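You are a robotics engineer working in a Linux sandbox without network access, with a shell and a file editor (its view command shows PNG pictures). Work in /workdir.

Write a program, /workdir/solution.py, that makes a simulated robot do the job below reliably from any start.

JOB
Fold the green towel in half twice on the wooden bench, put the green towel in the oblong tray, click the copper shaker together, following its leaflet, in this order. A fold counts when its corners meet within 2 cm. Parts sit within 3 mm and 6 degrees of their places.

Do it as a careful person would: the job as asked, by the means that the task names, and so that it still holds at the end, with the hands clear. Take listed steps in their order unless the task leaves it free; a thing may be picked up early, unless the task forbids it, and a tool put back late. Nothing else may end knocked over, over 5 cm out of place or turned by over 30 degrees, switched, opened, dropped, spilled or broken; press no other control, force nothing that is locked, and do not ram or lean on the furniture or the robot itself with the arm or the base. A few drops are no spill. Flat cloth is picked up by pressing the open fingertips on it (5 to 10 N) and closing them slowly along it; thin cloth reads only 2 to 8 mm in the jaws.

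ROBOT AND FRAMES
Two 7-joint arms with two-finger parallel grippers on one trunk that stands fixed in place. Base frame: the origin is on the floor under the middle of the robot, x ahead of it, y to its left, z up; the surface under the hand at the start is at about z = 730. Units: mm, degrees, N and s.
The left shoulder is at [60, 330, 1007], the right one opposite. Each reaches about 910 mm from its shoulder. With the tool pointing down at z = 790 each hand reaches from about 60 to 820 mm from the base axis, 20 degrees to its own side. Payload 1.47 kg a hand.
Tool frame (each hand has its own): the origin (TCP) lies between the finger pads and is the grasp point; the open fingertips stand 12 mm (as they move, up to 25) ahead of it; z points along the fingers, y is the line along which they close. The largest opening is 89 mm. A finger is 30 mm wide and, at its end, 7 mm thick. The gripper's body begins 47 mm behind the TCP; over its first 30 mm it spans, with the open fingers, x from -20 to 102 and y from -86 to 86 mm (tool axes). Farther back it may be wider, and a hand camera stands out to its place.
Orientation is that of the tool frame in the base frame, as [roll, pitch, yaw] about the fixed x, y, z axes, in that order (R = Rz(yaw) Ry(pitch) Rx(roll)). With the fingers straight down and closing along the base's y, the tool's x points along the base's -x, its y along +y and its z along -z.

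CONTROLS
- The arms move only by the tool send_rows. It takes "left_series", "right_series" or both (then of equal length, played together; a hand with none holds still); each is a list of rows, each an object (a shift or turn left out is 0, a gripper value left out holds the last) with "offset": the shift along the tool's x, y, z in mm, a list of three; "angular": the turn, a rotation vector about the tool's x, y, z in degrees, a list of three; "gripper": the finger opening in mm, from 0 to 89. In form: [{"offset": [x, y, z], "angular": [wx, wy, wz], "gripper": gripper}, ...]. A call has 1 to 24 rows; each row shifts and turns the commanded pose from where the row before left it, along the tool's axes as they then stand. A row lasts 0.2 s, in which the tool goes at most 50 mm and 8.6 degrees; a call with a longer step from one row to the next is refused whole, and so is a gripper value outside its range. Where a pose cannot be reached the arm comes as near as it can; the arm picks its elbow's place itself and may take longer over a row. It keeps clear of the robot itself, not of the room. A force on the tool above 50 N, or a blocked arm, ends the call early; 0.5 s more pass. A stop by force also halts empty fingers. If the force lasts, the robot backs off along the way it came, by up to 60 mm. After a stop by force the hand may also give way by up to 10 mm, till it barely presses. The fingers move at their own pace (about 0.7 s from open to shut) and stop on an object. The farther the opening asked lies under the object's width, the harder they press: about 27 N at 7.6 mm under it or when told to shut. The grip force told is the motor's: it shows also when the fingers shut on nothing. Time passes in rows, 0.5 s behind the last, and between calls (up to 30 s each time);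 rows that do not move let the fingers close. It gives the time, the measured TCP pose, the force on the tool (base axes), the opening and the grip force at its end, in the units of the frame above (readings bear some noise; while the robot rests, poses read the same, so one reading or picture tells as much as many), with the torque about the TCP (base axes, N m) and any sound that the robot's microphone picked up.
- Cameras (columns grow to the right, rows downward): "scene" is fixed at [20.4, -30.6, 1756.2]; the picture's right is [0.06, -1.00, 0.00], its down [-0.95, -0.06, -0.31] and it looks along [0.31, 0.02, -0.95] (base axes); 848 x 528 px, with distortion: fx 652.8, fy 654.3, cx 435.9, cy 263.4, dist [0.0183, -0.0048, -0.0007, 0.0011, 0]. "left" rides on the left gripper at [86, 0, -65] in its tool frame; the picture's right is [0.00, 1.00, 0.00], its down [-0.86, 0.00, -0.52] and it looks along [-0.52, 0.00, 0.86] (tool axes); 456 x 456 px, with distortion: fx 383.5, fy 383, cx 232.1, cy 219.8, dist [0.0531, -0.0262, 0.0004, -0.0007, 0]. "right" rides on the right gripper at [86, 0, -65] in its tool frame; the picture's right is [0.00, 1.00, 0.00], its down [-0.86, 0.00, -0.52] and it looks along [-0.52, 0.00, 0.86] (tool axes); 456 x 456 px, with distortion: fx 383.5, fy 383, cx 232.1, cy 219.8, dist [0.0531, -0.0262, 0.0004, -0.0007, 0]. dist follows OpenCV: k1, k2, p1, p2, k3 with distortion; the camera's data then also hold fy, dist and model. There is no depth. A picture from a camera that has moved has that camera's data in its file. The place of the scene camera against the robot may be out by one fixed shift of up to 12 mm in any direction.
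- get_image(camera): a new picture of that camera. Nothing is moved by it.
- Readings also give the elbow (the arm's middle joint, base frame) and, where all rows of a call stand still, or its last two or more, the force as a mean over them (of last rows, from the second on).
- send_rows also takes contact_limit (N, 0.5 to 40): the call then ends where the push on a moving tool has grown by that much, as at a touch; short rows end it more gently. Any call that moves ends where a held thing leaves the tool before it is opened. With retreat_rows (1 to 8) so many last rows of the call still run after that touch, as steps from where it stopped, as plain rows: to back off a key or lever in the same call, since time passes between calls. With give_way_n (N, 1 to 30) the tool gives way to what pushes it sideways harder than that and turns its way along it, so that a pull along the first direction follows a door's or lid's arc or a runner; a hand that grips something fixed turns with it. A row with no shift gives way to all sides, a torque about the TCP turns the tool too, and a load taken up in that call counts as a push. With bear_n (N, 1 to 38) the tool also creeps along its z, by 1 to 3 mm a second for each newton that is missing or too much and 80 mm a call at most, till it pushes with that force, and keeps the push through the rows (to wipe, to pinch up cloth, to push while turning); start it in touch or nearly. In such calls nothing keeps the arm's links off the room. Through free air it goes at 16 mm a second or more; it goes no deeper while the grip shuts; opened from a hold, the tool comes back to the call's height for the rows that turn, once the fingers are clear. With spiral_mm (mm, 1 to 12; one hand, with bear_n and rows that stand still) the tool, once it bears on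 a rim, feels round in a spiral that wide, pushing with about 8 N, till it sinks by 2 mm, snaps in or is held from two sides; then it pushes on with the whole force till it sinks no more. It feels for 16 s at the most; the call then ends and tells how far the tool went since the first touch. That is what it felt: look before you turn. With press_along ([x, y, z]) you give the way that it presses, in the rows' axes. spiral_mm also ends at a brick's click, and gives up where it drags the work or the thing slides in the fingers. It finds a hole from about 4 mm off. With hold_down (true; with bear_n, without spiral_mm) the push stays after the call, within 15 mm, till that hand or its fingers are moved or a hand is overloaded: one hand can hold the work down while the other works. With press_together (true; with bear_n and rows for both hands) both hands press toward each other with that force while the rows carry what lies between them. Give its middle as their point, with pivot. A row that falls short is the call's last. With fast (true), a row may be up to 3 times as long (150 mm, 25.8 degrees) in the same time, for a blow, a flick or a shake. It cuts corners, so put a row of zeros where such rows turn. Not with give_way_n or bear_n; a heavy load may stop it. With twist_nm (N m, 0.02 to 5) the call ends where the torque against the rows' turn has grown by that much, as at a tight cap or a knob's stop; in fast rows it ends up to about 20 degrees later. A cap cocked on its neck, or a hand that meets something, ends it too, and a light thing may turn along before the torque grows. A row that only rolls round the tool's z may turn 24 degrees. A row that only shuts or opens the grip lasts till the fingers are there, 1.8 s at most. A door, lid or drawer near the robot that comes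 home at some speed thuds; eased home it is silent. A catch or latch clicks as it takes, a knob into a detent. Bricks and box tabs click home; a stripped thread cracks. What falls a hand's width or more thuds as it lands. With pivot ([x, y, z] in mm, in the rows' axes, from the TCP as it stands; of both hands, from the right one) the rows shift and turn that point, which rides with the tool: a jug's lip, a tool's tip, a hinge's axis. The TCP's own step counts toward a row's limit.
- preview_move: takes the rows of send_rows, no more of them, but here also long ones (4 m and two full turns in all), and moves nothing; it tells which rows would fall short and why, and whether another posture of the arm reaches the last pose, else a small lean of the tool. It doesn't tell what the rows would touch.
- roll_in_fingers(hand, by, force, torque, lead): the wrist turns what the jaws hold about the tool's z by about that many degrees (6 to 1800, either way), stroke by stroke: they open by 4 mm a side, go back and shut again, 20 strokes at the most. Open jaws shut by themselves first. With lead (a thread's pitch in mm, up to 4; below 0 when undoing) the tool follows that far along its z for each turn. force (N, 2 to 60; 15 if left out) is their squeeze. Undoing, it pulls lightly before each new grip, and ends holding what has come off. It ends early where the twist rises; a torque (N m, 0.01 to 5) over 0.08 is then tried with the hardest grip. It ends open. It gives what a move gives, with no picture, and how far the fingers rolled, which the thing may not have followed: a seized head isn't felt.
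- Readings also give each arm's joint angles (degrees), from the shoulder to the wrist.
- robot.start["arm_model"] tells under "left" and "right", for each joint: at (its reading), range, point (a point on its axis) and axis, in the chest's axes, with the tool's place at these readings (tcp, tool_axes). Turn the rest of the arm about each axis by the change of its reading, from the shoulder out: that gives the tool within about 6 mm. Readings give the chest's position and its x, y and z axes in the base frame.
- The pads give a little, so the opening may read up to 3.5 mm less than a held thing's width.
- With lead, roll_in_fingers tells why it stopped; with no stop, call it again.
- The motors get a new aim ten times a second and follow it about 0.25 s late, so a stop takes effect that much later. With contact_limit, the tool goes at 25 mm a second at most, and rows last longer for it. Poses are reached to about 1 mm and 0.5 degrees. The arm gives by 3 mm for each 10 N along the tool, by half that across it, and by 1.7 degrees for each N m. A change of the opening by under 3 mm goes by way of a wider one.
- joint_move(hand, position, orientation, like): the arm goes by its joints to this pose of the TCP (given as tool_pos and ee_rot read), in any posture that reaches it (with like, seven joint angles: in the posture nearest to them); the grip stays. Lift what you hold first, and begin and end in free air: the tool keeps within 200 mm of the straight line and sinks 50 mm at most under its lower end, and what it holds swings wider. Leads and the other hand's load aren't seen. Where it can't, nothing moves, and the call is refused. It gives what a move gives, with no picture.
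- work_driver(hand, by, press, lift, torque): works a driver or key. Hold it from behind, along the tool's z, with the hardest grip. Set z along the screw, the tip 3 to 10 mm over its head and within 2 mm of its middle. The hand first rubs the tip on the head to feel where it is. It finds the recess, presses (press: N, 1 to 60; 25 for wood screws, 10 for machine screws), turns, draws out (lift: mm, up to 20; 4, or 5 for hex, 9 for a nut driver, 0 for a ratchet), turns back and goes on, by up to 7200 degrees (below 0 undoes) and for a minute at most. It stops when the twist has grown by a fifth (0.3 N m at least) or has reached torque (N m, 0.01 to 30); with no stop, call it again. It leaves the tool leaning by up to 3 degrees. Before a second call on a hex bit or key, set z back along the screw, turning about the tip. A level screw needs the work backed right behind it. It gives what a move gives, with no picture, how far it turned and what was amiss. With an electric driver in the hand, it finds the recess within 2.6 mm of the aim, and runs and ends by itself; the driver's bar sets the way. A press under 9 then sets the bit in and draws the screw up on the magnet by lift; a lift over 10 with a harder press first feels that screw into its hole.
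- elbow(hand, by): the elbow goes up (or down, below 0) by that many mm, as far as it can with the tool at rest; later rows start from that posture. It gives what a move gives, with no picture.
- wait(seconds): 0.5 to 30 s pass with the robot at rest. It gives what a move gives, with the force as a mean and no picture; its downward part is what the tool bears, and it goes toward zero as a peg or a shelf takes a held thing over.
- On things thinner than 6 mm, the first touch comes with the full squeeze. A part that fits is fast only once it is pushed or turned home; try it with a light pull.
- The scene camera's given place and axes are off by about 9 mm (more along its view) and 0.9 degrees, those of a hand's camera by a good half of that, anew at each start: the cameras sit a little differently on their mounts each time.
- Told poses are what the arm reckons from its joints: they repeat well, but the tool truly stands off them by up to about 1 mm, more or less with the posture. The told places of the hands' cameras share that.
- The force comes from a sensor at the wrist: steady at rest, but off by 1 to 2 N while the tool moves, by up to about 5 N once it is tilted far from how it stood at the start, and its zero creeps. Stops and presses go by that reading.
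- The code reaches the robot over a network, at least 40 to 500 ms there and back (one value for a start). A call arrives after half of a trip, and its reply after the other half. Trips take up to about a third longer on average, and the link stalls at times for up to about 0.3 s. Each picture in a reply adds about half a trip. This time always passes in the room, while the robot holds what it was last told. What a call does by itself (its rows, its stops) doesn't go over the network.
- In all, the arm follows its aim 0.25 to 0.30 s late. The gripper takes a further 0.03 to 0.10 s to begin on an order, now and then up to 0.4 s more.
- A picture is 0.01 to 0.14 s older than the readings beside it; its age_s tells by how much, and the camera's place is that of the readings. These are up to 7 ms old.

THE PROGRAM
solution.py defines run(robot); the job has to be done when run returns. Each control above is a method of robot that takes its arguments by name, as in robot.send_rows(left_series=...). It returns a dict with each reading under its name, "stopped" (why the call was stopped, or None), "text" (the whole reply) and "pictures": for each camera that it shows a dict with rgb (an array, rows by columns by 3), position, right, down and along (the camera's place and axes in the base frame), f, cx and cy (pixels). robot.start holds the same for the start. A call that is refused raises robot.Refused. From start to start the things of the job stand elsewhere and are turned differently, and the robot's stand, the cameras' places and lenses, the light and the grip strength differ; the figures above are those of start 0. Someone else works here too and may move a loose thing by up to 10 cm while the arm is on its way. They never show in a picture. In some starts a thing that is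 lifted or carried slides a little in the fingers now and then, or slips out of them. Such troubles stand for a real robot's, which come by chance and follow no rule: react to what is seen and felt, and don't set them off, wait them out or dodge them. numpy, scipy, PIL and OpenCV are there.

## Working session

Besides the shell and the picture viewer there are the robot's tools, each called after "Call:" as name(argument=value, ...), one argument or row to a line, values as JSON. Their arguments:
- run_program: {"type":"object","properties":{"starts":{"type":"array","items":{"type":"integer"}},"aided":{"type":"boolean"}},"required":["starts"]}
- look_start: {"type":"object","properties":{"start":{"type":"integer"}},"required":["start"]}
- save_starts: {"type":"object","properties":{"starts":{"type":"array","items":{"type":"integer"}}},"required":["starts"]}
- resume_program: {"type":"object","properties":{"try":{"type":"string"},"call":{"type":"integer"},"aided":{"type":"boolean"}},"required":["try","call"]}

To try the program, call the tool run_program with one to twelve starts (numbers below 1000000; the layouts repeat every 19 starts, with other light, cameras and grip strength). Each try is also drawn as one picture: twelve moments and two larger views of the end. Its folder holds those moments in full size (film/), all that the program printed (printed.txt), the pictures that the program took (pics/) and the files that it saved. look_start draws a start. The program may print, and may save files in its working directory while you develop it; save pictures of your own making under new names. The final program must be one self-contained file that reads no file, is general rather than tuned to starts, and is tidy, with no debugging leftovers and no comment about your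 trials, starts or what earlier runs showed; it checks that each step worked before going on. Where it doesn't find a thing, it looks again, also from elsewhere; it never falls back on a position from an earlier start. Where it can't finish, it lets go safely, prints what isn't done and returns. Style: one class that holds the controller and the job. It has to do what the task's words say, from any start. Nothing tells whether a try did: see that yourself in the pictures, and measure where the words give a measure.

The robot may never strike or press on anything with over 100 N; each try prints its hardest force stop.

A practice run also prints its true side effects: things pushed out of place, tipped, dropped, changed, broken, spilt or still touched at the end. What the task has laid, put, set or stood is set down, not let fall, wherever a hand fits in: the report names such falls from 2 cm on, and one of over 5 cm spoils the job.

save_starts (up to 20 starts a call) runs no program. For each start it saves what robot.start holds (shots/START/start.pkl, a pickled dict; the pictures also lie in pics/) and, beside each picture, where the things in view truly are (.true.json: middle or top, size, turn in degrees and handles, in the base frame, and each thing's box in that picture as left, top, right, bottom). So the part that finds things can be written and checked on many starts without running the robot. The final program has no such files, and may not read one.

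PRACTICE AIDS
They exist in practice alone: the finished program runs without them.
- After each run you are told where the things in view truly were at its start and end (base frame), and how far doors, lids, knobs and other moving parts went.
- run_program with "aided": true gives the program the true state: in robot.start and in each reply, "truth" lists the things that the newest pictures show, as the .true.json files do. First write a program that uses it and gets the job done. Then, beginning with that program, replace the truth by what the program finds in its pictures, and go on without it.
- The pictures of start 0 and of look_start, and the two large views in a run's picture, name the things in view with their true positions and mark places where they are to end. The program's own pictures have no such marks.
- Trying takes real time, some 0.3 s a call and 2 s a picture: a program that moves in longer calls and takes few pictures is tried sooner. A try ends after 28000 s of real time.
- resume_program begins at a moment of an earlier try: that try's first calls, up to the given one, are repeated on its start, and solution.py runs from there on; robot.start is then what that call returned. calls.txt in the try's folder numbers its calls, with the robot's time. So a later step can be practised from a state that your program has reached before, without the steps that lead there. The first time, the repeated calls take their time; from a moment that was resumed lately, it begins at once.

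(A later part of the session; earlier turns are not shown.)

View /workdir/my/m0.png

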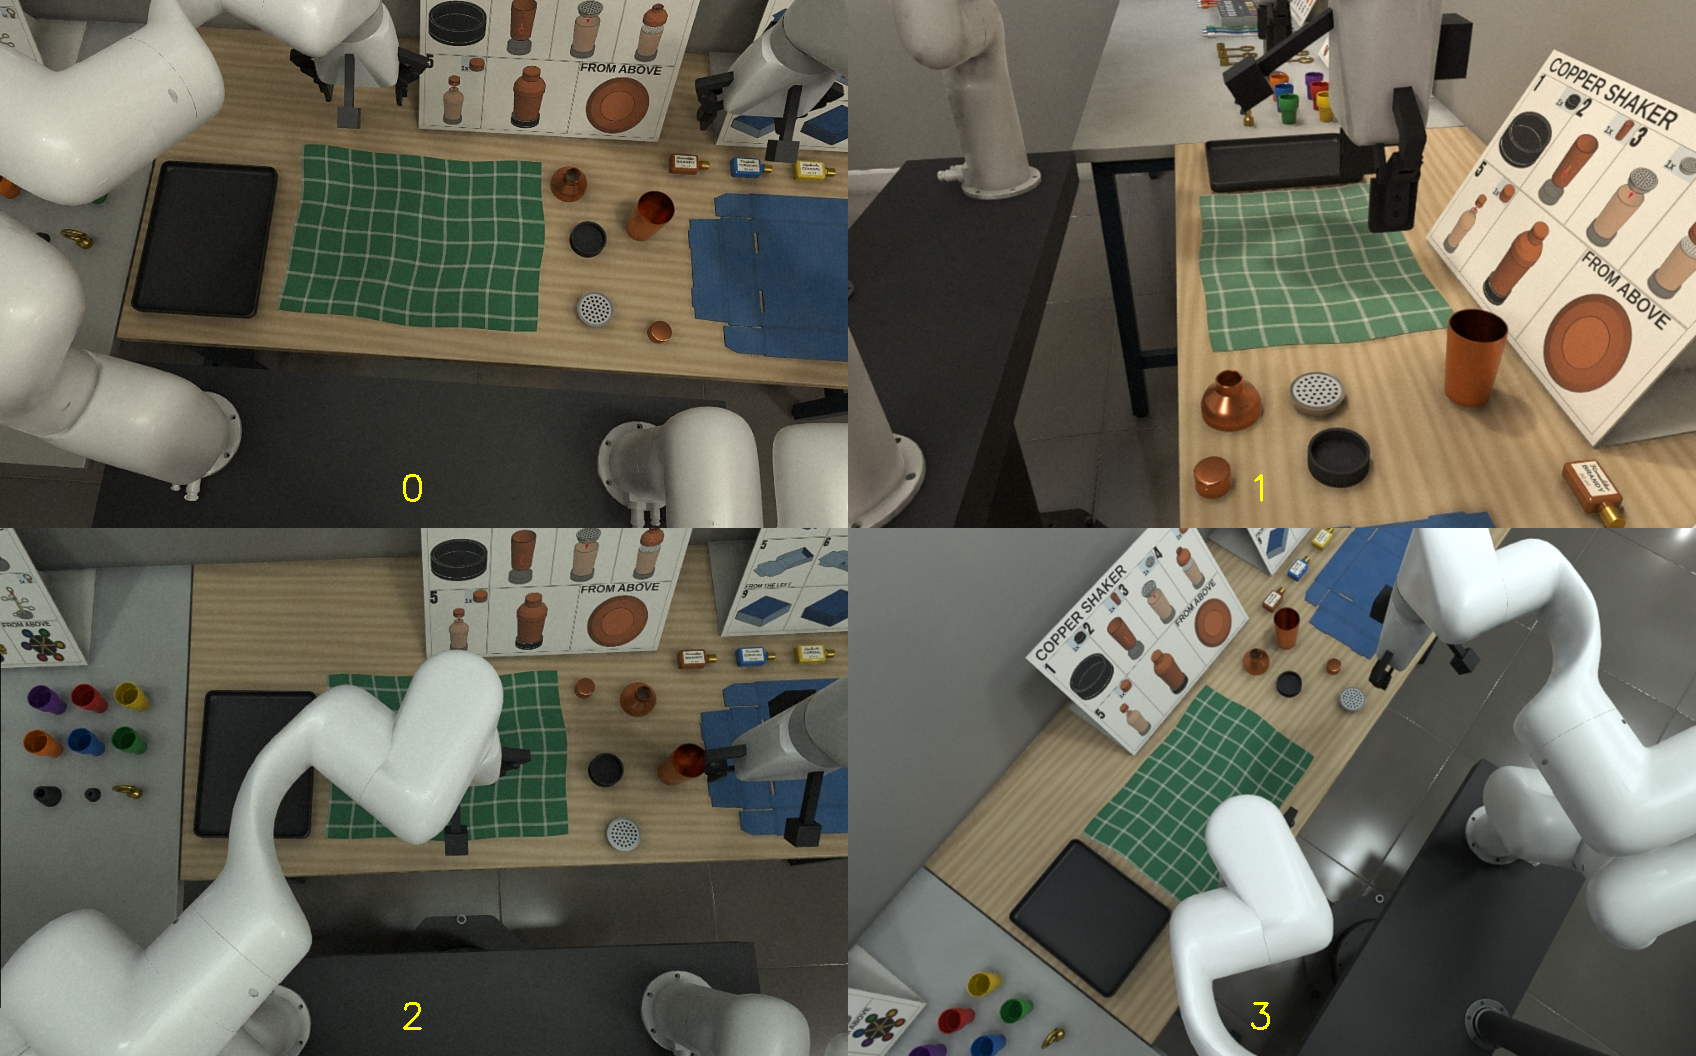

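View /workdir/my/m1.png

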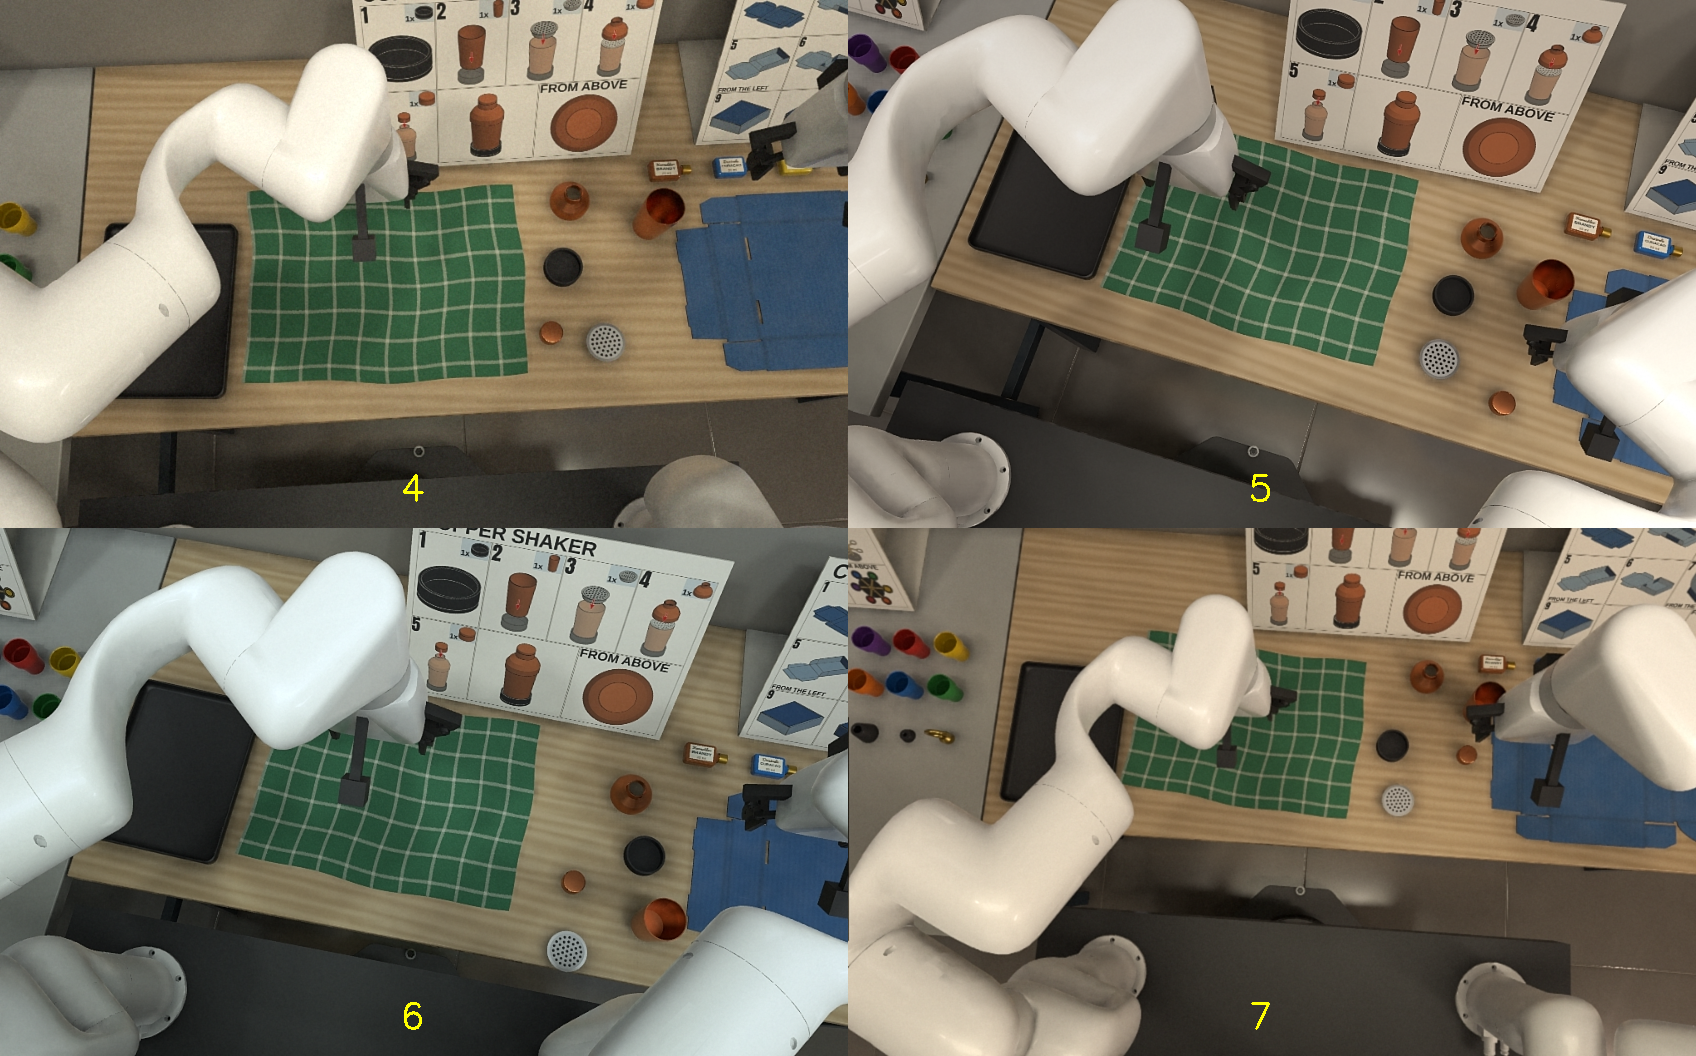

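View /workdir/my/m2.png

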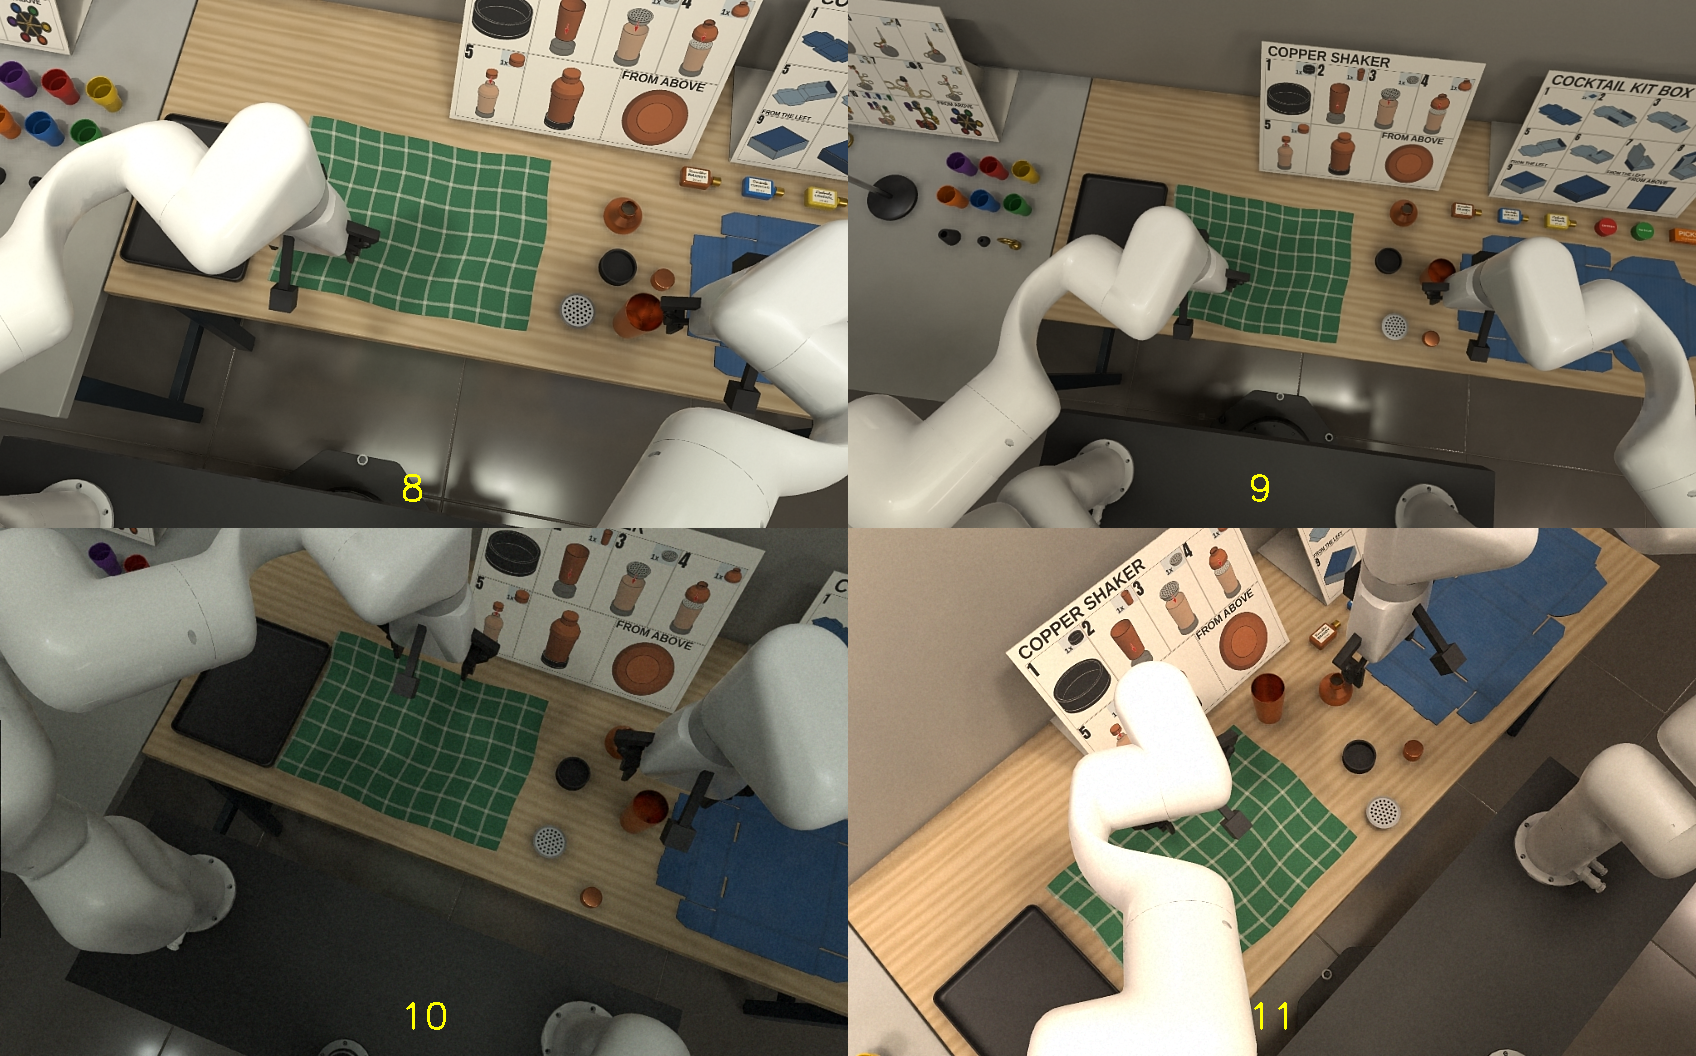

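View /workdir/my/m3.png

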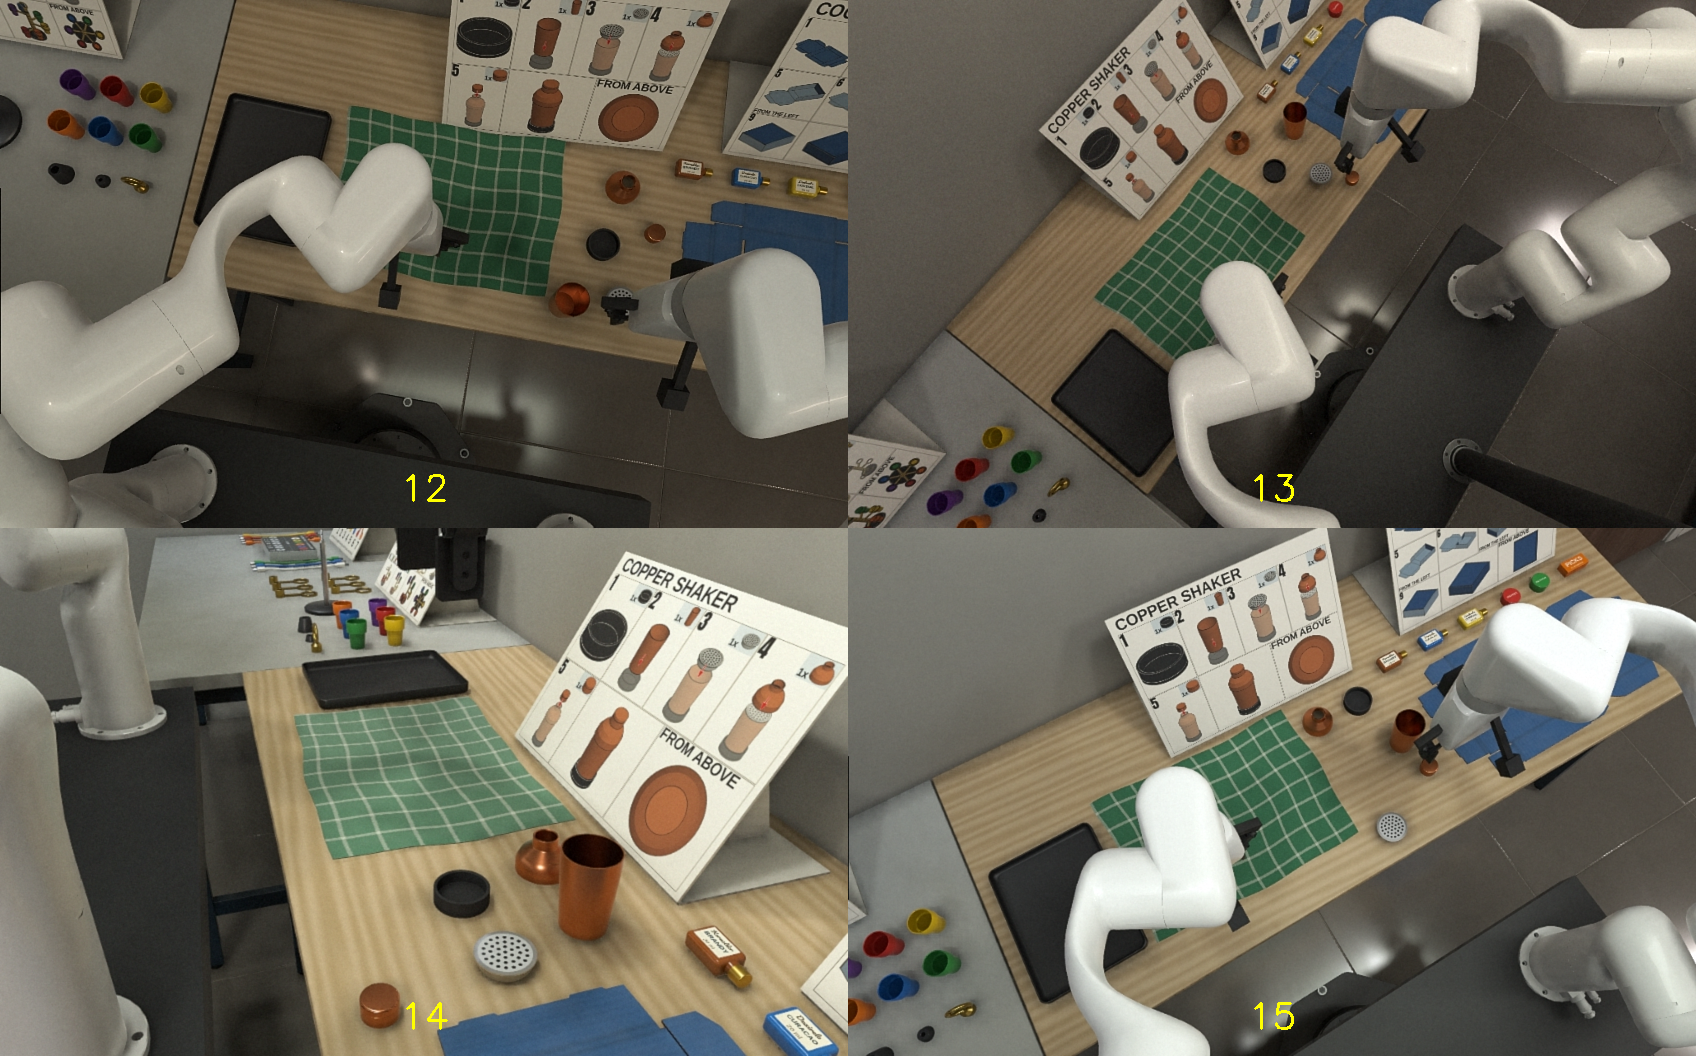

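View /workdir/my/m4.png

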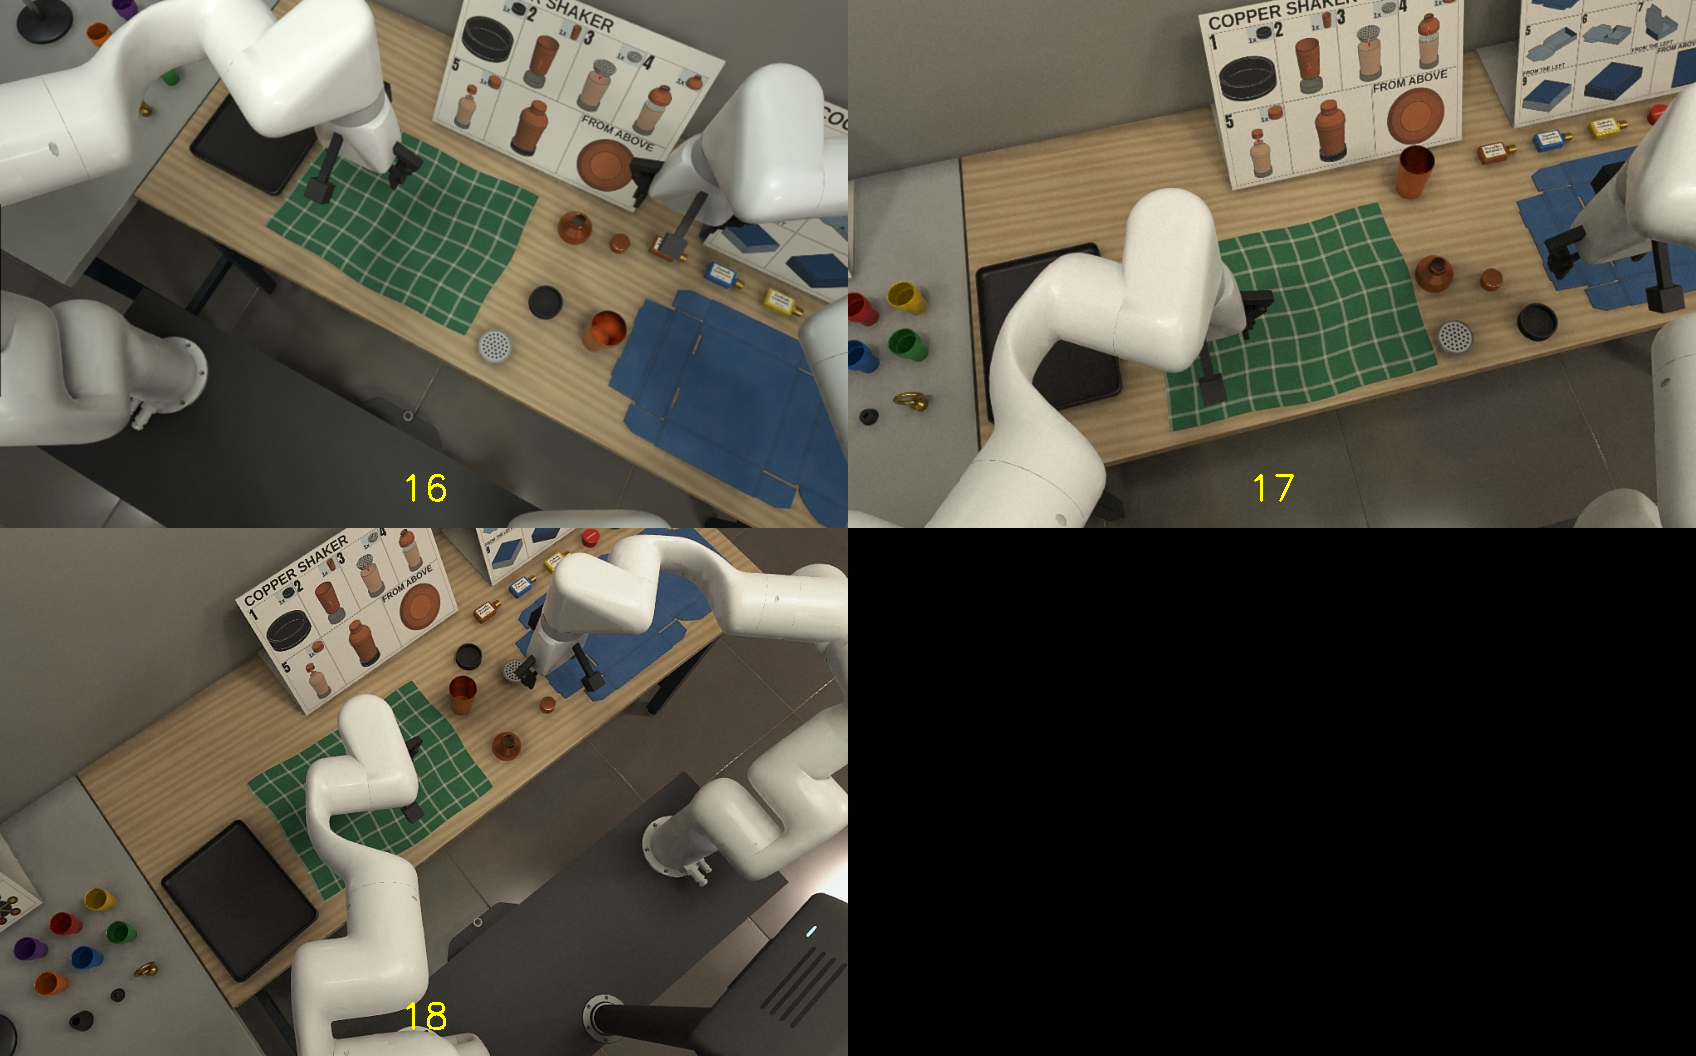

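```bash
cd /workdir; python3 -c "
import json,pickle,numpy as np
for i in range(19):
    T={}
    for c in ('scene','left','right'):
        for t in json.load(open(f'shots/{i}/pics/000_{c}.true.json'))['things']: T[t['name']]=t
    s=pickle.load(open(f'shots/{i}/start.pkl','rb'))
    print('==',i,s['left_tool_pos'],s['right_tool_pos'],s['chest position'], s['pictures']['scene']['position'])
    c=np.array(T['green towel']['corners'])
    print(' towel',c[:,:2].astype(int).tolist(),np.linalg.norm(c-np.roll(c,1,0),axis=1).round(), 'tray',T.get('tray',{}).get('top'),T.get('tray',{}).get('size'),T.get('tray',{}).get('yaw'),'bench',T['wooden bench']['top'],T['wooden bench']['size'],T['wooden bench']['yaw'])
    print(' ',' '.join(f\"{n[7:] if n!='strainer' else n}{[int(v) for v in T[n]['centre']]}{[int(v) for v in T[n]['size']]}\" for n in T if 'shaker' in n or n=='strainer'))
"
```

```text
== 0 [509.7, 98.8, 996.8] [489.4, -398.9, 1009.9] [-0.0, -0.0, 1007.1] [  20.4  -30.6 1756.2]
 towel [[262, 247], [254, -176], [554, -179], [563, 244]] [301. 423. 300. 423.] tray [375.0, 375.0, 734.0] [194.0, 259.0] -90.0 bench [499.0, -251.0, 730.0] [1477.0, 580.0] 90.0
  boot[414, -257, 739][58, 58, 18] tin[443, -345, 774][58, 57, 88] strainer[294, -267, 737][58, 58, 14] dome[514, -225, 751][64, 64, 43] cap[264, -369, 739][34, 34, 19] leaflet[702, -170, 863][420, 193, 265]
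== 1 [502.3, 105.7, 1015.3] [520.1, -342.2, 1009.0] [-0.1, 0.1, 1006.9] [ 388.2 -814.8 1230.1]
 towel [[390, 253], [390, -170], [690, -166], [690, 255]] [300. 423. 300. 421.] tray [541.0, 354.0, 734.0] [194.0, 259.0] -89.0 bench [649.0, -251.0, 730.0] [1477.0, 580.0] 90.0
  boot[499, -354, 739][58, 58, 18] tin[654, -279, 774][58, 57, 88] strainer[495, -266, 737][58, 58, 14] dome[405, -267, 751][64, 64, 43] cap[381, -362, 739][34, 34, 19]
== 2 [390.4, 29.3, 1076.1] [388.3, -341.4, 1054.8] [-0.1, 0.0, 1007.0] [ 202.1   35.8 1801.6]
 towel [[362, 247], [354, -176], [654, -179], [663, 244]] [301. 423. 300. 423.] tray None None None bench [599.0, -251.0, 730.0] [1477.0, 580.0] 90.0
  boot[463, -249, 739][58, 58, 18] tin[456, -364, 774][58, 57, 88] strainer[349, -268, 737][58, 58, 14] dome[591, -318, 751][64, 64, 43] cap[616, -224, 739][34, 34, 19]
== 3 [390.6, 33.8, 1076.2] [405.2, -355.8, 1076.6] [0.0, -0.0, 1007.2] [ 315.7   80.2 1794.3]
 towel [[473, 163], [466, -259], [765, -261], [773, 161]] [300. 422. 299. 422.] tray [644.0, 276.0, 734.0] [194.0, 259.0] -91.0 bench [699.0, -351.0, 730.0] [1477.0, 580.0] 90.0
  boot[609, -368, 739][58, 58, 18] tin[680, -458, 774][58, 57, 88] strainer[471, -418, 737][58, 58, 14] dome[703, -371, 751][64, 64, 43] cap[550, -462, 739][34, 34, 19]
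== 4 [500.7, 37.5, 975.6] [478.1, -445.1, 1073.2] [0.1, 0.1, 1007.0] [ 180.6  -12.4 1811.4]
 towel [[312, 247], [304, -176], [604, -179], [613, 244]] [301. 423. 300. 423.] tray None None None bench [549.0, -251.0, 730.0] [1477.0, 580.0] 90.0
  boot[462, -243, 739][58, 58, 18] tin[525, -385, 774][58, 57, 88] strainer[342, -294, 737][58, 58, 14] dome[570, -266, 751][64, 64, 43] cap[361, -215, 739][34, 34, 19] leaflet[737, -161, 863][420, 193, 265]
== 5 [454.2, 87.5, 1052.9] [398.6, -374.0, 972.4] [0.1, 0.1, 1006.9] [ 185.1  -74.  1765.7]
 towel [[370, 252], [370, -171], [670, -168], [670, 255]] [300. 423. 300. 423.] tray [504.0, 363.0, 734.0] [194.0, 259.0] -89.0 bench [599.0, -251.0, 730.0] [1477.0, 580.0] 90.0
  boot[503, -258, 739][58, 58, 18] tin[540, -371, 774][58, 57, 88] strainer[405, -259, 737][58, 58, 14] dome[603, -280, 751][64, 64, 43] cap[369, -358, 739][34, 34, 19]
== 6 [390.7, 26.7, 1077.0] [369.9, -422.6, 1076.3] [0.1, -0.1, 1006.9] [ 121.9  -85.6 1801.4]
 towel [[279, 256], [270, -167], [569, -170], [579, 252]] [300. 423. 299. 422.] tray [390.0, 373.0, 734.0] [194.0, 259.0] -92.0 bench [499.0, -251.0, 730.0] [1477.0, 580.0] 90.0
  boot[387, -353, 739][58, 58, 18] tin[287, -370, 774][58, 57, 88] strainer[227, -257, 737][58, 58, 14] dome[480, -324, 751][64, 64, 43] cap[328, -254, 739][34, 34, 19]
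== 7 [481.8, 122.9, 968.5] [442.0, -246.6, 1074.4] [-0.1, 0.1, 1006.9] [ 242.5   23.8 1795.9]
 towel [[356, -66], [654, -89], [692, 332], [393, 355]] [423. 299. 423. 300.] tray None None None bench [599.0, -151.0, 730.0] [1477.0, 580.0] 90.0
  boot[495, -143, 739][58, 58, 18] tin[571, -295, 774][58, 57, 88] strainer[394, -156, 737][58, 58, 14] dome[632, -202, 751][64, 64, 43] cap[486, -279, 739][34, 34, 19] leaflet[802, -70, 863][420, 193, 265]
== 8 [461.3, 30.1, 984.1] [442.2, -463.7, 987.6] [-0.1, 0.1, 1006.9] [ 219.6 -137.1 1774. ]
 towel [[462, 147], [454, -276], [754, -279], [763, 144]] [301. 423. 300. 423.] tray None None None bench [699.0, -351.0, 730.0] [1477.0, 580.0] 90.0
  boot[582, -407, 739][58, 58, 18] tin[494, -433, 774][58, 57, 88] strainer[498, -350, 737][58, 58, 14] dome[674, -408, 751][64, 64, 43] cap[574, -480, 739][34, 34, 19]
== 9 [439.9, 141.9, 995.3] [466.1, -302.5, 969.4] [0.4, -0.0, 1006.9] [ 319.   -14.  1789.2]
 towel [[378, -117], [678, -127], [697, 295], [397, 305]] [422. 300. 422. 300.] tray [559.0, 409.0, 734.0] [194.0, 259.0] -90.0 bench [649.0, -201.0, 730.0] [1477.0, 580.0] 90.0
  boot[574, -214, 739][58, 58, 18] tin[545, -310, 774][58, 57, 88] strainer[430, -239, 737][58, 58, 14] dome[692, -240, 751][64, 64, 43] cap[414, -318, 739][34, 34, 19]
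== 10 [458.4, 62.5, 1019.6] [378.4, -266.6, 1063.6] [-0.1, -0.0, 1006.9] [  74.8  -88.7 1734.7]
 towel [[307, 310], [302, -111], [602, -110], [603, 313]] [296. 421. 300. 423.] tray [432.0, 408.0, 734.0] [194.0, 259.0] -91.0 bench [549.0, -201.0, 730.0] [1477.0, 580.0] 90.0
  boot[479, -192, 739][58, 58, 18] tin[436, -315, 774][58, 57, 88] strainer[346, -190, 737][58, 58, 14] dome[568, -259, 751][64, 64, 43] cap[281, -282, 739][34, 34, 19] leaflet[752, -120, 863][420, 193, 265]
== 11 [458.9, 61.5, 984.8] [402.3, -227.8, 1068.3] [-0.0, -0.0, 1006.8] [ 159.   190.8 1809. ]
 towel [[312, 297], [304, -126], [604, -129], [613, 294]] [301. 423. 300. 423.] tray [468.0, 415.0, 734.0] [194.0, 259.0] -89.0 bench [549.0, -201.0, 730.0] [1477.0, 580.0] 90.0
  boot[399, -235, 739][58, 58, 18] tin[576, -190, 774][58, 57, 88] strainer[301, -185, 737][58, 58, 14] dome[519, -306, 751][64, 64, 43] cap[339, -308, 739][34, 34, 19] leaflet[750, -113, 863][420, 193, 265]
== 12 [489.8, 6.7, 985.0] [428.4, -328.2, 1048.2] [-0.1, 0.0, 1006.9] [ 325.   -68.5 1788.9]
 towel [[483, 182], [481, -240], [780, -237], [782, 183]] [299. 422. 299. 420.] tray None None None bench [699.0, -301.0, 730.0] [1477.0, 580.0] 90.0
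  boot[593, -330, 739][58, 58, 18] tin[471, -272, 774][58, 57, 88] strainer[492, -374, 737][58, 58, 14] dome[708, -354, 751][64, 64, 43] cap[629, -421, 739][34, 34, 19]
== 13 [387.6, 57.1, 1076.7] [434.1, -326.7, 1024.8] [0.0, -0.2, 1006.9] [ 306.6  110.9 1786.2]
 towel [[457, -215], [757, -221], [770, 201], [470, 207]] [422. 300. 422. 300.] tray [557.0, 325.0, 734.0] [194.0, 259.0] -92.0 bench [699.0, -301.0, 730.0] [1477.0, 580.0] 90.0
  boot[616, -306, 739][58, 58, 18] tin[642, -427, 774][58, 57, 88] strainer[518, -366, 737][58, 58, 14] dome[738, -314, 751][64, 64, 43] cap[448, -403, 739][34, 34, 19]
== 14 [381.9, 84.8, 1067.8] [373.4, -273.3, 1076.1] [0.2, 0.0, 1007.1] [ 205.1 -766.3 1178.3]
 towel [[305, -112], [604, -117], [616, 305], [316, 311]] [423. 299. 422. 300.] tray [491.0, 415.0, 734.0] [194.0, 259.0] -89.0 bench [549.0, -201.0, 730.0] [1477.0, 580.0] 90.0
  boot[418, -222, 739][58, 58, 18] tin[519, -294, 774][58, 57, 88] strainer[425, -321, 737][58, 58, 14] dome[523, -195, 751][64, 64, 43] cap[303, -345, 739][34, 34, 19]
== 15 [448.5, 114.4, 1014.5] [440.2, -301.5, 994.5] [0.0, -0.0, 1007.0] [ 235.8  124.5 1805.3]
 towel [[443, 256], [434, -167], [734, -170], [743, 253]] [300. 423. 300. 423.] tray [575.0, 367.0, 734.0] [194.0, 259.0] -90.0 bench [649.0, -251.0, 730.0] [1477.0, 580.0] 90.0
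  boot[668, -314, 739][58, 58, 18] tin[548, -342, 774][58, 57, 88] strainer[408, -224, 737][58, 58, 14] dome[670, -219, 751][64, 64, 43] cap[475, -356, 739][34, 34, 19]
== 16 [442.7, 134.1, 1031.3] [593.2, -265.0, 992.7] [0.1, -0.0, 1007.0] [ 145.2 -141.1 1747.1]
 towel [[362, 347], [354, -76], [654, -79], [662, 344]] [300. 423. 300. 423.] tray None None None bench [599.0, -151.0, 730.0] [1477.0, 580.0] 90.0
  boot[472, -175, 739][58, 58, 18] tin[456, -278, 774][58, 57, 88] strainer[360, -131, 737][58, 58, 14] dome[626, -163, 751][64, 64, 43] cap[634, -247, 739][34, 34, 19] leaflet[799, -35, 863][420, 193, 265]
== 17 [456.0, 80.5, 1002.9] [425.8, -391.7, 1035.3] [0.1, 0.0, 1007.0] [ 162.2   55.7 1791.4]
 towel [[421, 170], [422, -253], [722, -248], [721, 174]] [300. 423. 300. 422.] tray [625.0, 328.0, 734.0] [194.0, 259.0] -89.0 bench [699.0, -301.0, 730.0] [1477.0, 580.0] 90.0
  boot[447, -424, 739][58, 58, 18] tin[736, -310, 774][58, 57, 88] strainer[454, -289, 737][58, 58, 14] dome[568, -296, 751][64, 64, 43] cap[533, -380, 739][34, 34, 19]
== 18 [453.7, 93.4, 1014.3] [449.8, -279.2, 998.1] [-0.2, 0.0, 1007.0] [ 142.4  237.8 2115.7]
 towel [[385, -127], [684, -141], [708, 281], [409, 295]] [423. 299. 423. 299.] tray [513.0, 420.0, 734.0] [194.0, 259.0] -86.0 bench [649.0, -201.0, 730.0] [1477.0, 580.0] 90.0
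  boot[648, -273, 739][58, 58, 18] tin[570, -189, 774][58, 57, 88] strainer[557, -331, 737][58, 58, 14] dome[436, -205, 751][64, 64, 43] cap[453, -335, 739][34, 34, 19]
```

```bash
cd /workdir; python3 -c "
import cv2,numpy as np
a=cv2.imread('shots/6/pics/000_scene.png')[0:220,400:740]
b=cv2.imread('shots/1/pics/000_scene.png')[290:510,330:670]
c=cv2.imread('shots/14/pics/000_scene.png')[290:510,330:670]
d=cv2.imread('shots/8/pics/000_scene.png')[0:220,430:770]
f=lambda x:cv2.resize(x,None,fx=2.6,fy=2.6,interpolation=cv2.INTER_CUBIC)
cv2.imwrite('my/z.png',np.vstack([np.hstack([f(a),f(d)]),np.hstack([f(b),f(c)])]))
"; python3 -c "import scipy,cv2,numpy;print(scipy.__version__,cv2.__version__,numpy.__version__)"; python3 -c "import matplotlib"
```

```text
1.16.1 4.12.0 2.3.5Traceback (most recent call last):
  File "<string>", line 1, in <module>
    import matplotlib
ModuleNotFoundError: No module named 'matplotlib'
```

View /workdir/my/z.png

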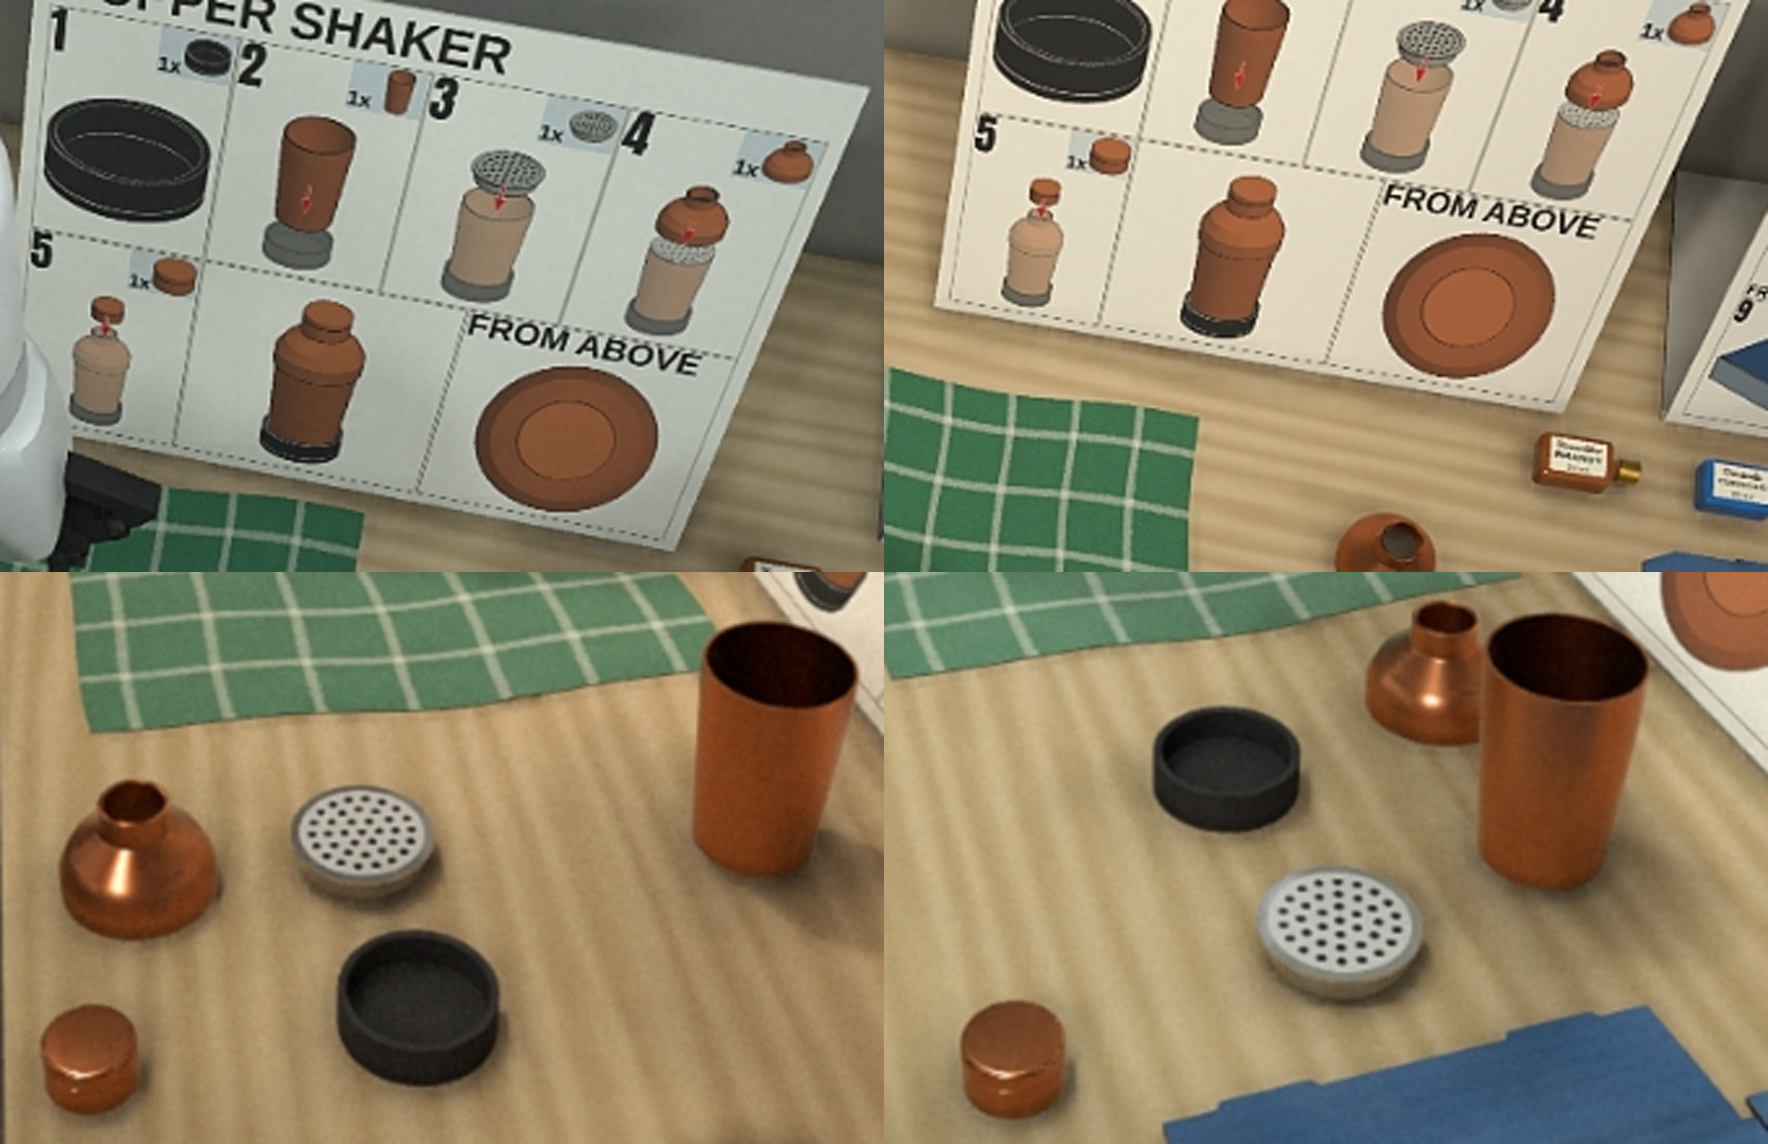

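```bash
mkdir -p /workdir/dev; cd /workdir/dev; cat > lib0.py <<'EOF'
import time, pickle, numpy as np, cv2
from scipy.spatial.transform import Rotation as Rot
DOWN = np.diag([-1.0, 1.0, -1.0])
def ori(yaw=0, lean=0, toward=0):
    """tool down, turned by yaw about base z, then tips leaned by `lean` toward heading `toward`"""
    t=np.radians(toward)
    ax=np.array([np.sin(t),-np.cos(t),0])
    return Rot.from_rotvec(ax*np.radians(lean)).as_matrix()@Rot.from_euler('z',yaw,degrees=True).as_matrix()@DOWN
class Base:
    def __init__(s, robot):
        s.r=robot; s.last=robot.start; s.cmd={}; s.n=0; s.t0=time.time(); s.verbose=True
        s.truth={}
        s.note(robot.start)
        for h in('left','right'): s.cmd[h]=s.pose(h)
    def note(s,res):
        s.last=res
        tr=res.get('truth')
        if tr:
            for t in (tr['things'] if isinstance(tr,dict) else tr): s.truth[t['name']]=t
    def pose(s,h):
        return np.array(s.last[h+'_tool_pos'],float), Rot.from_euler('xyz',s.last[h+'_ee_rot'],degrees=True).as_matrix()
    def say(s,tag,hands=('left','right')):
        L=s.last
        print(f"[{tag}] t={L['time_s']} stop={L['stopped']}",' | '.join(f"{h[0]} {L[h+'_tool_pos']} {L[h+'_ee_rot']} F{L[h+'_force']} w{L[h+'_grip_width']} g{L[h+'_grasp_force']}" for h in hands))
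        ex=[l for l in L['text'].split('\n') if not l.startswith(('left_','right_','chest','time_s'))]
        if ex: print('     ',' / '.join(ex)[:600])
    def go(s, left=None, right=None, step=45., turn=8., tag='', **kw):
        """each hand: list of (p,R,grip) waypoints (same count)"""
        ways={h:w for h,w in(('left',left),('right',right)) if w is not None}
        rows={h:[] for h in ways}; cur=dict(s.cmd); ends=[]
        for k in range(len(next(iter(ways.values())))):
            n=1; seg={}
            for h,w in ways.items():
                p0,R0=cur[h]; p1=p0 if w[k][0] is None else np.array(w[k][0],float); R1=R0 if w[k][1] is None else w[k][1]
                rv=Rot.from_matrix(R0.T@R1).as_rotvec()
                n=max(n,int(np.ceil(np.linalg.norm(p1-p0)/step)),int(np.ceil(np.degrees(np.linalg.norm(rv))/turn)))
                seg[h]=(p0,R0,p1,R1,rv,w[k][2] if len(w[k])>2 else None)
            for h,(p0,R0,p1,R1,rv,g) in seg.items():
                for i in range(n):
                    R=R0@Rot.from_rotvec(rv*i/n).as_matrix()
                    row={'offset':(R.T@(p1-p0)/n).tolist(),'angular':np.degrees(rv/n).tolist()}
                    if g is not None: row['gripper']=float(g)
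                    rows[h].append(row)
                cur[h]=(p1,R1)
        N=len(next(iter(rows.values())))
        for a in range(0,N,24):
            res=s.r.send_rows(**{h+'_series':r[a:a+24] for h,r in rows.items()},**kw)
            s.note(res)
            if res['stopped']: break
        for h in ways:
            s.cmd[h]=s.pose(h) if (res['stopped'] or 'bear_n' in kw) else cur[h]
        if s.verbose: s.say(tag,tuple(ways))
        return res
    def pic(s,cam,tag=''):
        res=s.r.get_image(camera=cam)
        tr=res.get('truth')
        if tr:
            for t in (tr['things'] if isinstance(tr,dict) else tr): s.truth[t['name']]=t
        return res['pictures'][cam]
    def towel(s,tag=''):
        s.pic('scene'); t=s.truth['green towel']
        print('  towel',tag,{k:v for k,v in t.items() if k not in('name','box')})
        return np.array(t['own_corners'],float)
EOF
cat > e1.py <<'EOF'
def run(robot):
    s=Base(robot)
    print(robot.start.keys(), type(robot.start.get('truth')))
    C=s.towel('start')
    c=C.mean(0)
    pick=lambda sx,sy: C[np.argmax((C[:,0]-c[0])*sx+(C[:,1]-c[1])*sy)]
    FL,FR,NL,NR=pick(1,1),pick(1,-1),pick(-1,1),pick(-1,-1)
    gl=FL+[-15,-30,0]; gr=FR+[-15,30,0]
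    up=lambda p,z:[p[0],p[1],z]
    R=ori()
    res=s.go(left=[(up(gl,900),R,40)],right=[(up(gr,900),R,40)],tag='above')
    print(res['text'], res.keys(), res['pictures'].keys())
    s.go(left=[(up(gl,765),R,40)],right=[(up(gr,765),R,40)],tag='low')
    s.pic('left'); s.pic('right')
    res=s.go(left=[(None,None,40)]*4,right=[(None,None,40)]*4,bear_n=7,tag='bear')
    print(res['text'])
    W=[(None,None,g) for g in (36,32,28,24,20,16,12,8,4,0,0)]
    res=s.go(left=W,right=W,bear_n=7,tag='pinch')
    s.pic('left'); s.pic('right'); s.towel('pinched')
    tl=NL+[15,-30,0]; tr=NR+[15,30,0]
    def arc(a,b,f):
        th=np.pi*f
        p=(a+b)/2+(a-b)/2*np.cos(th); p[2]=760+115*np.sin(th)+8*f
        return (p,R)
    for fs in ([.08,.16,.25],[.33,.42,.5],[.58,.67,.75],[.83,.92,1]):
        s.go(left=[arc(gl,tl,f) for f in fs],right=[arc(gr,tr,f) for f in fs],step=20,tag='arc')
        s.towel(); s.pic('left')
    s.go(left=[(None,None,40)],right=[(None,None,40)],tag='open')
    s.towel(); s.pic('left')
    s.go(left=[(up(tl,900),R)],right=[(up(tr,900),R)],tag='up')
    s.towel(); s.pic('left'); s.pic('right')
EOF
cat lib0.py e1.py > ../solution.py
```

```text
(no output)
```

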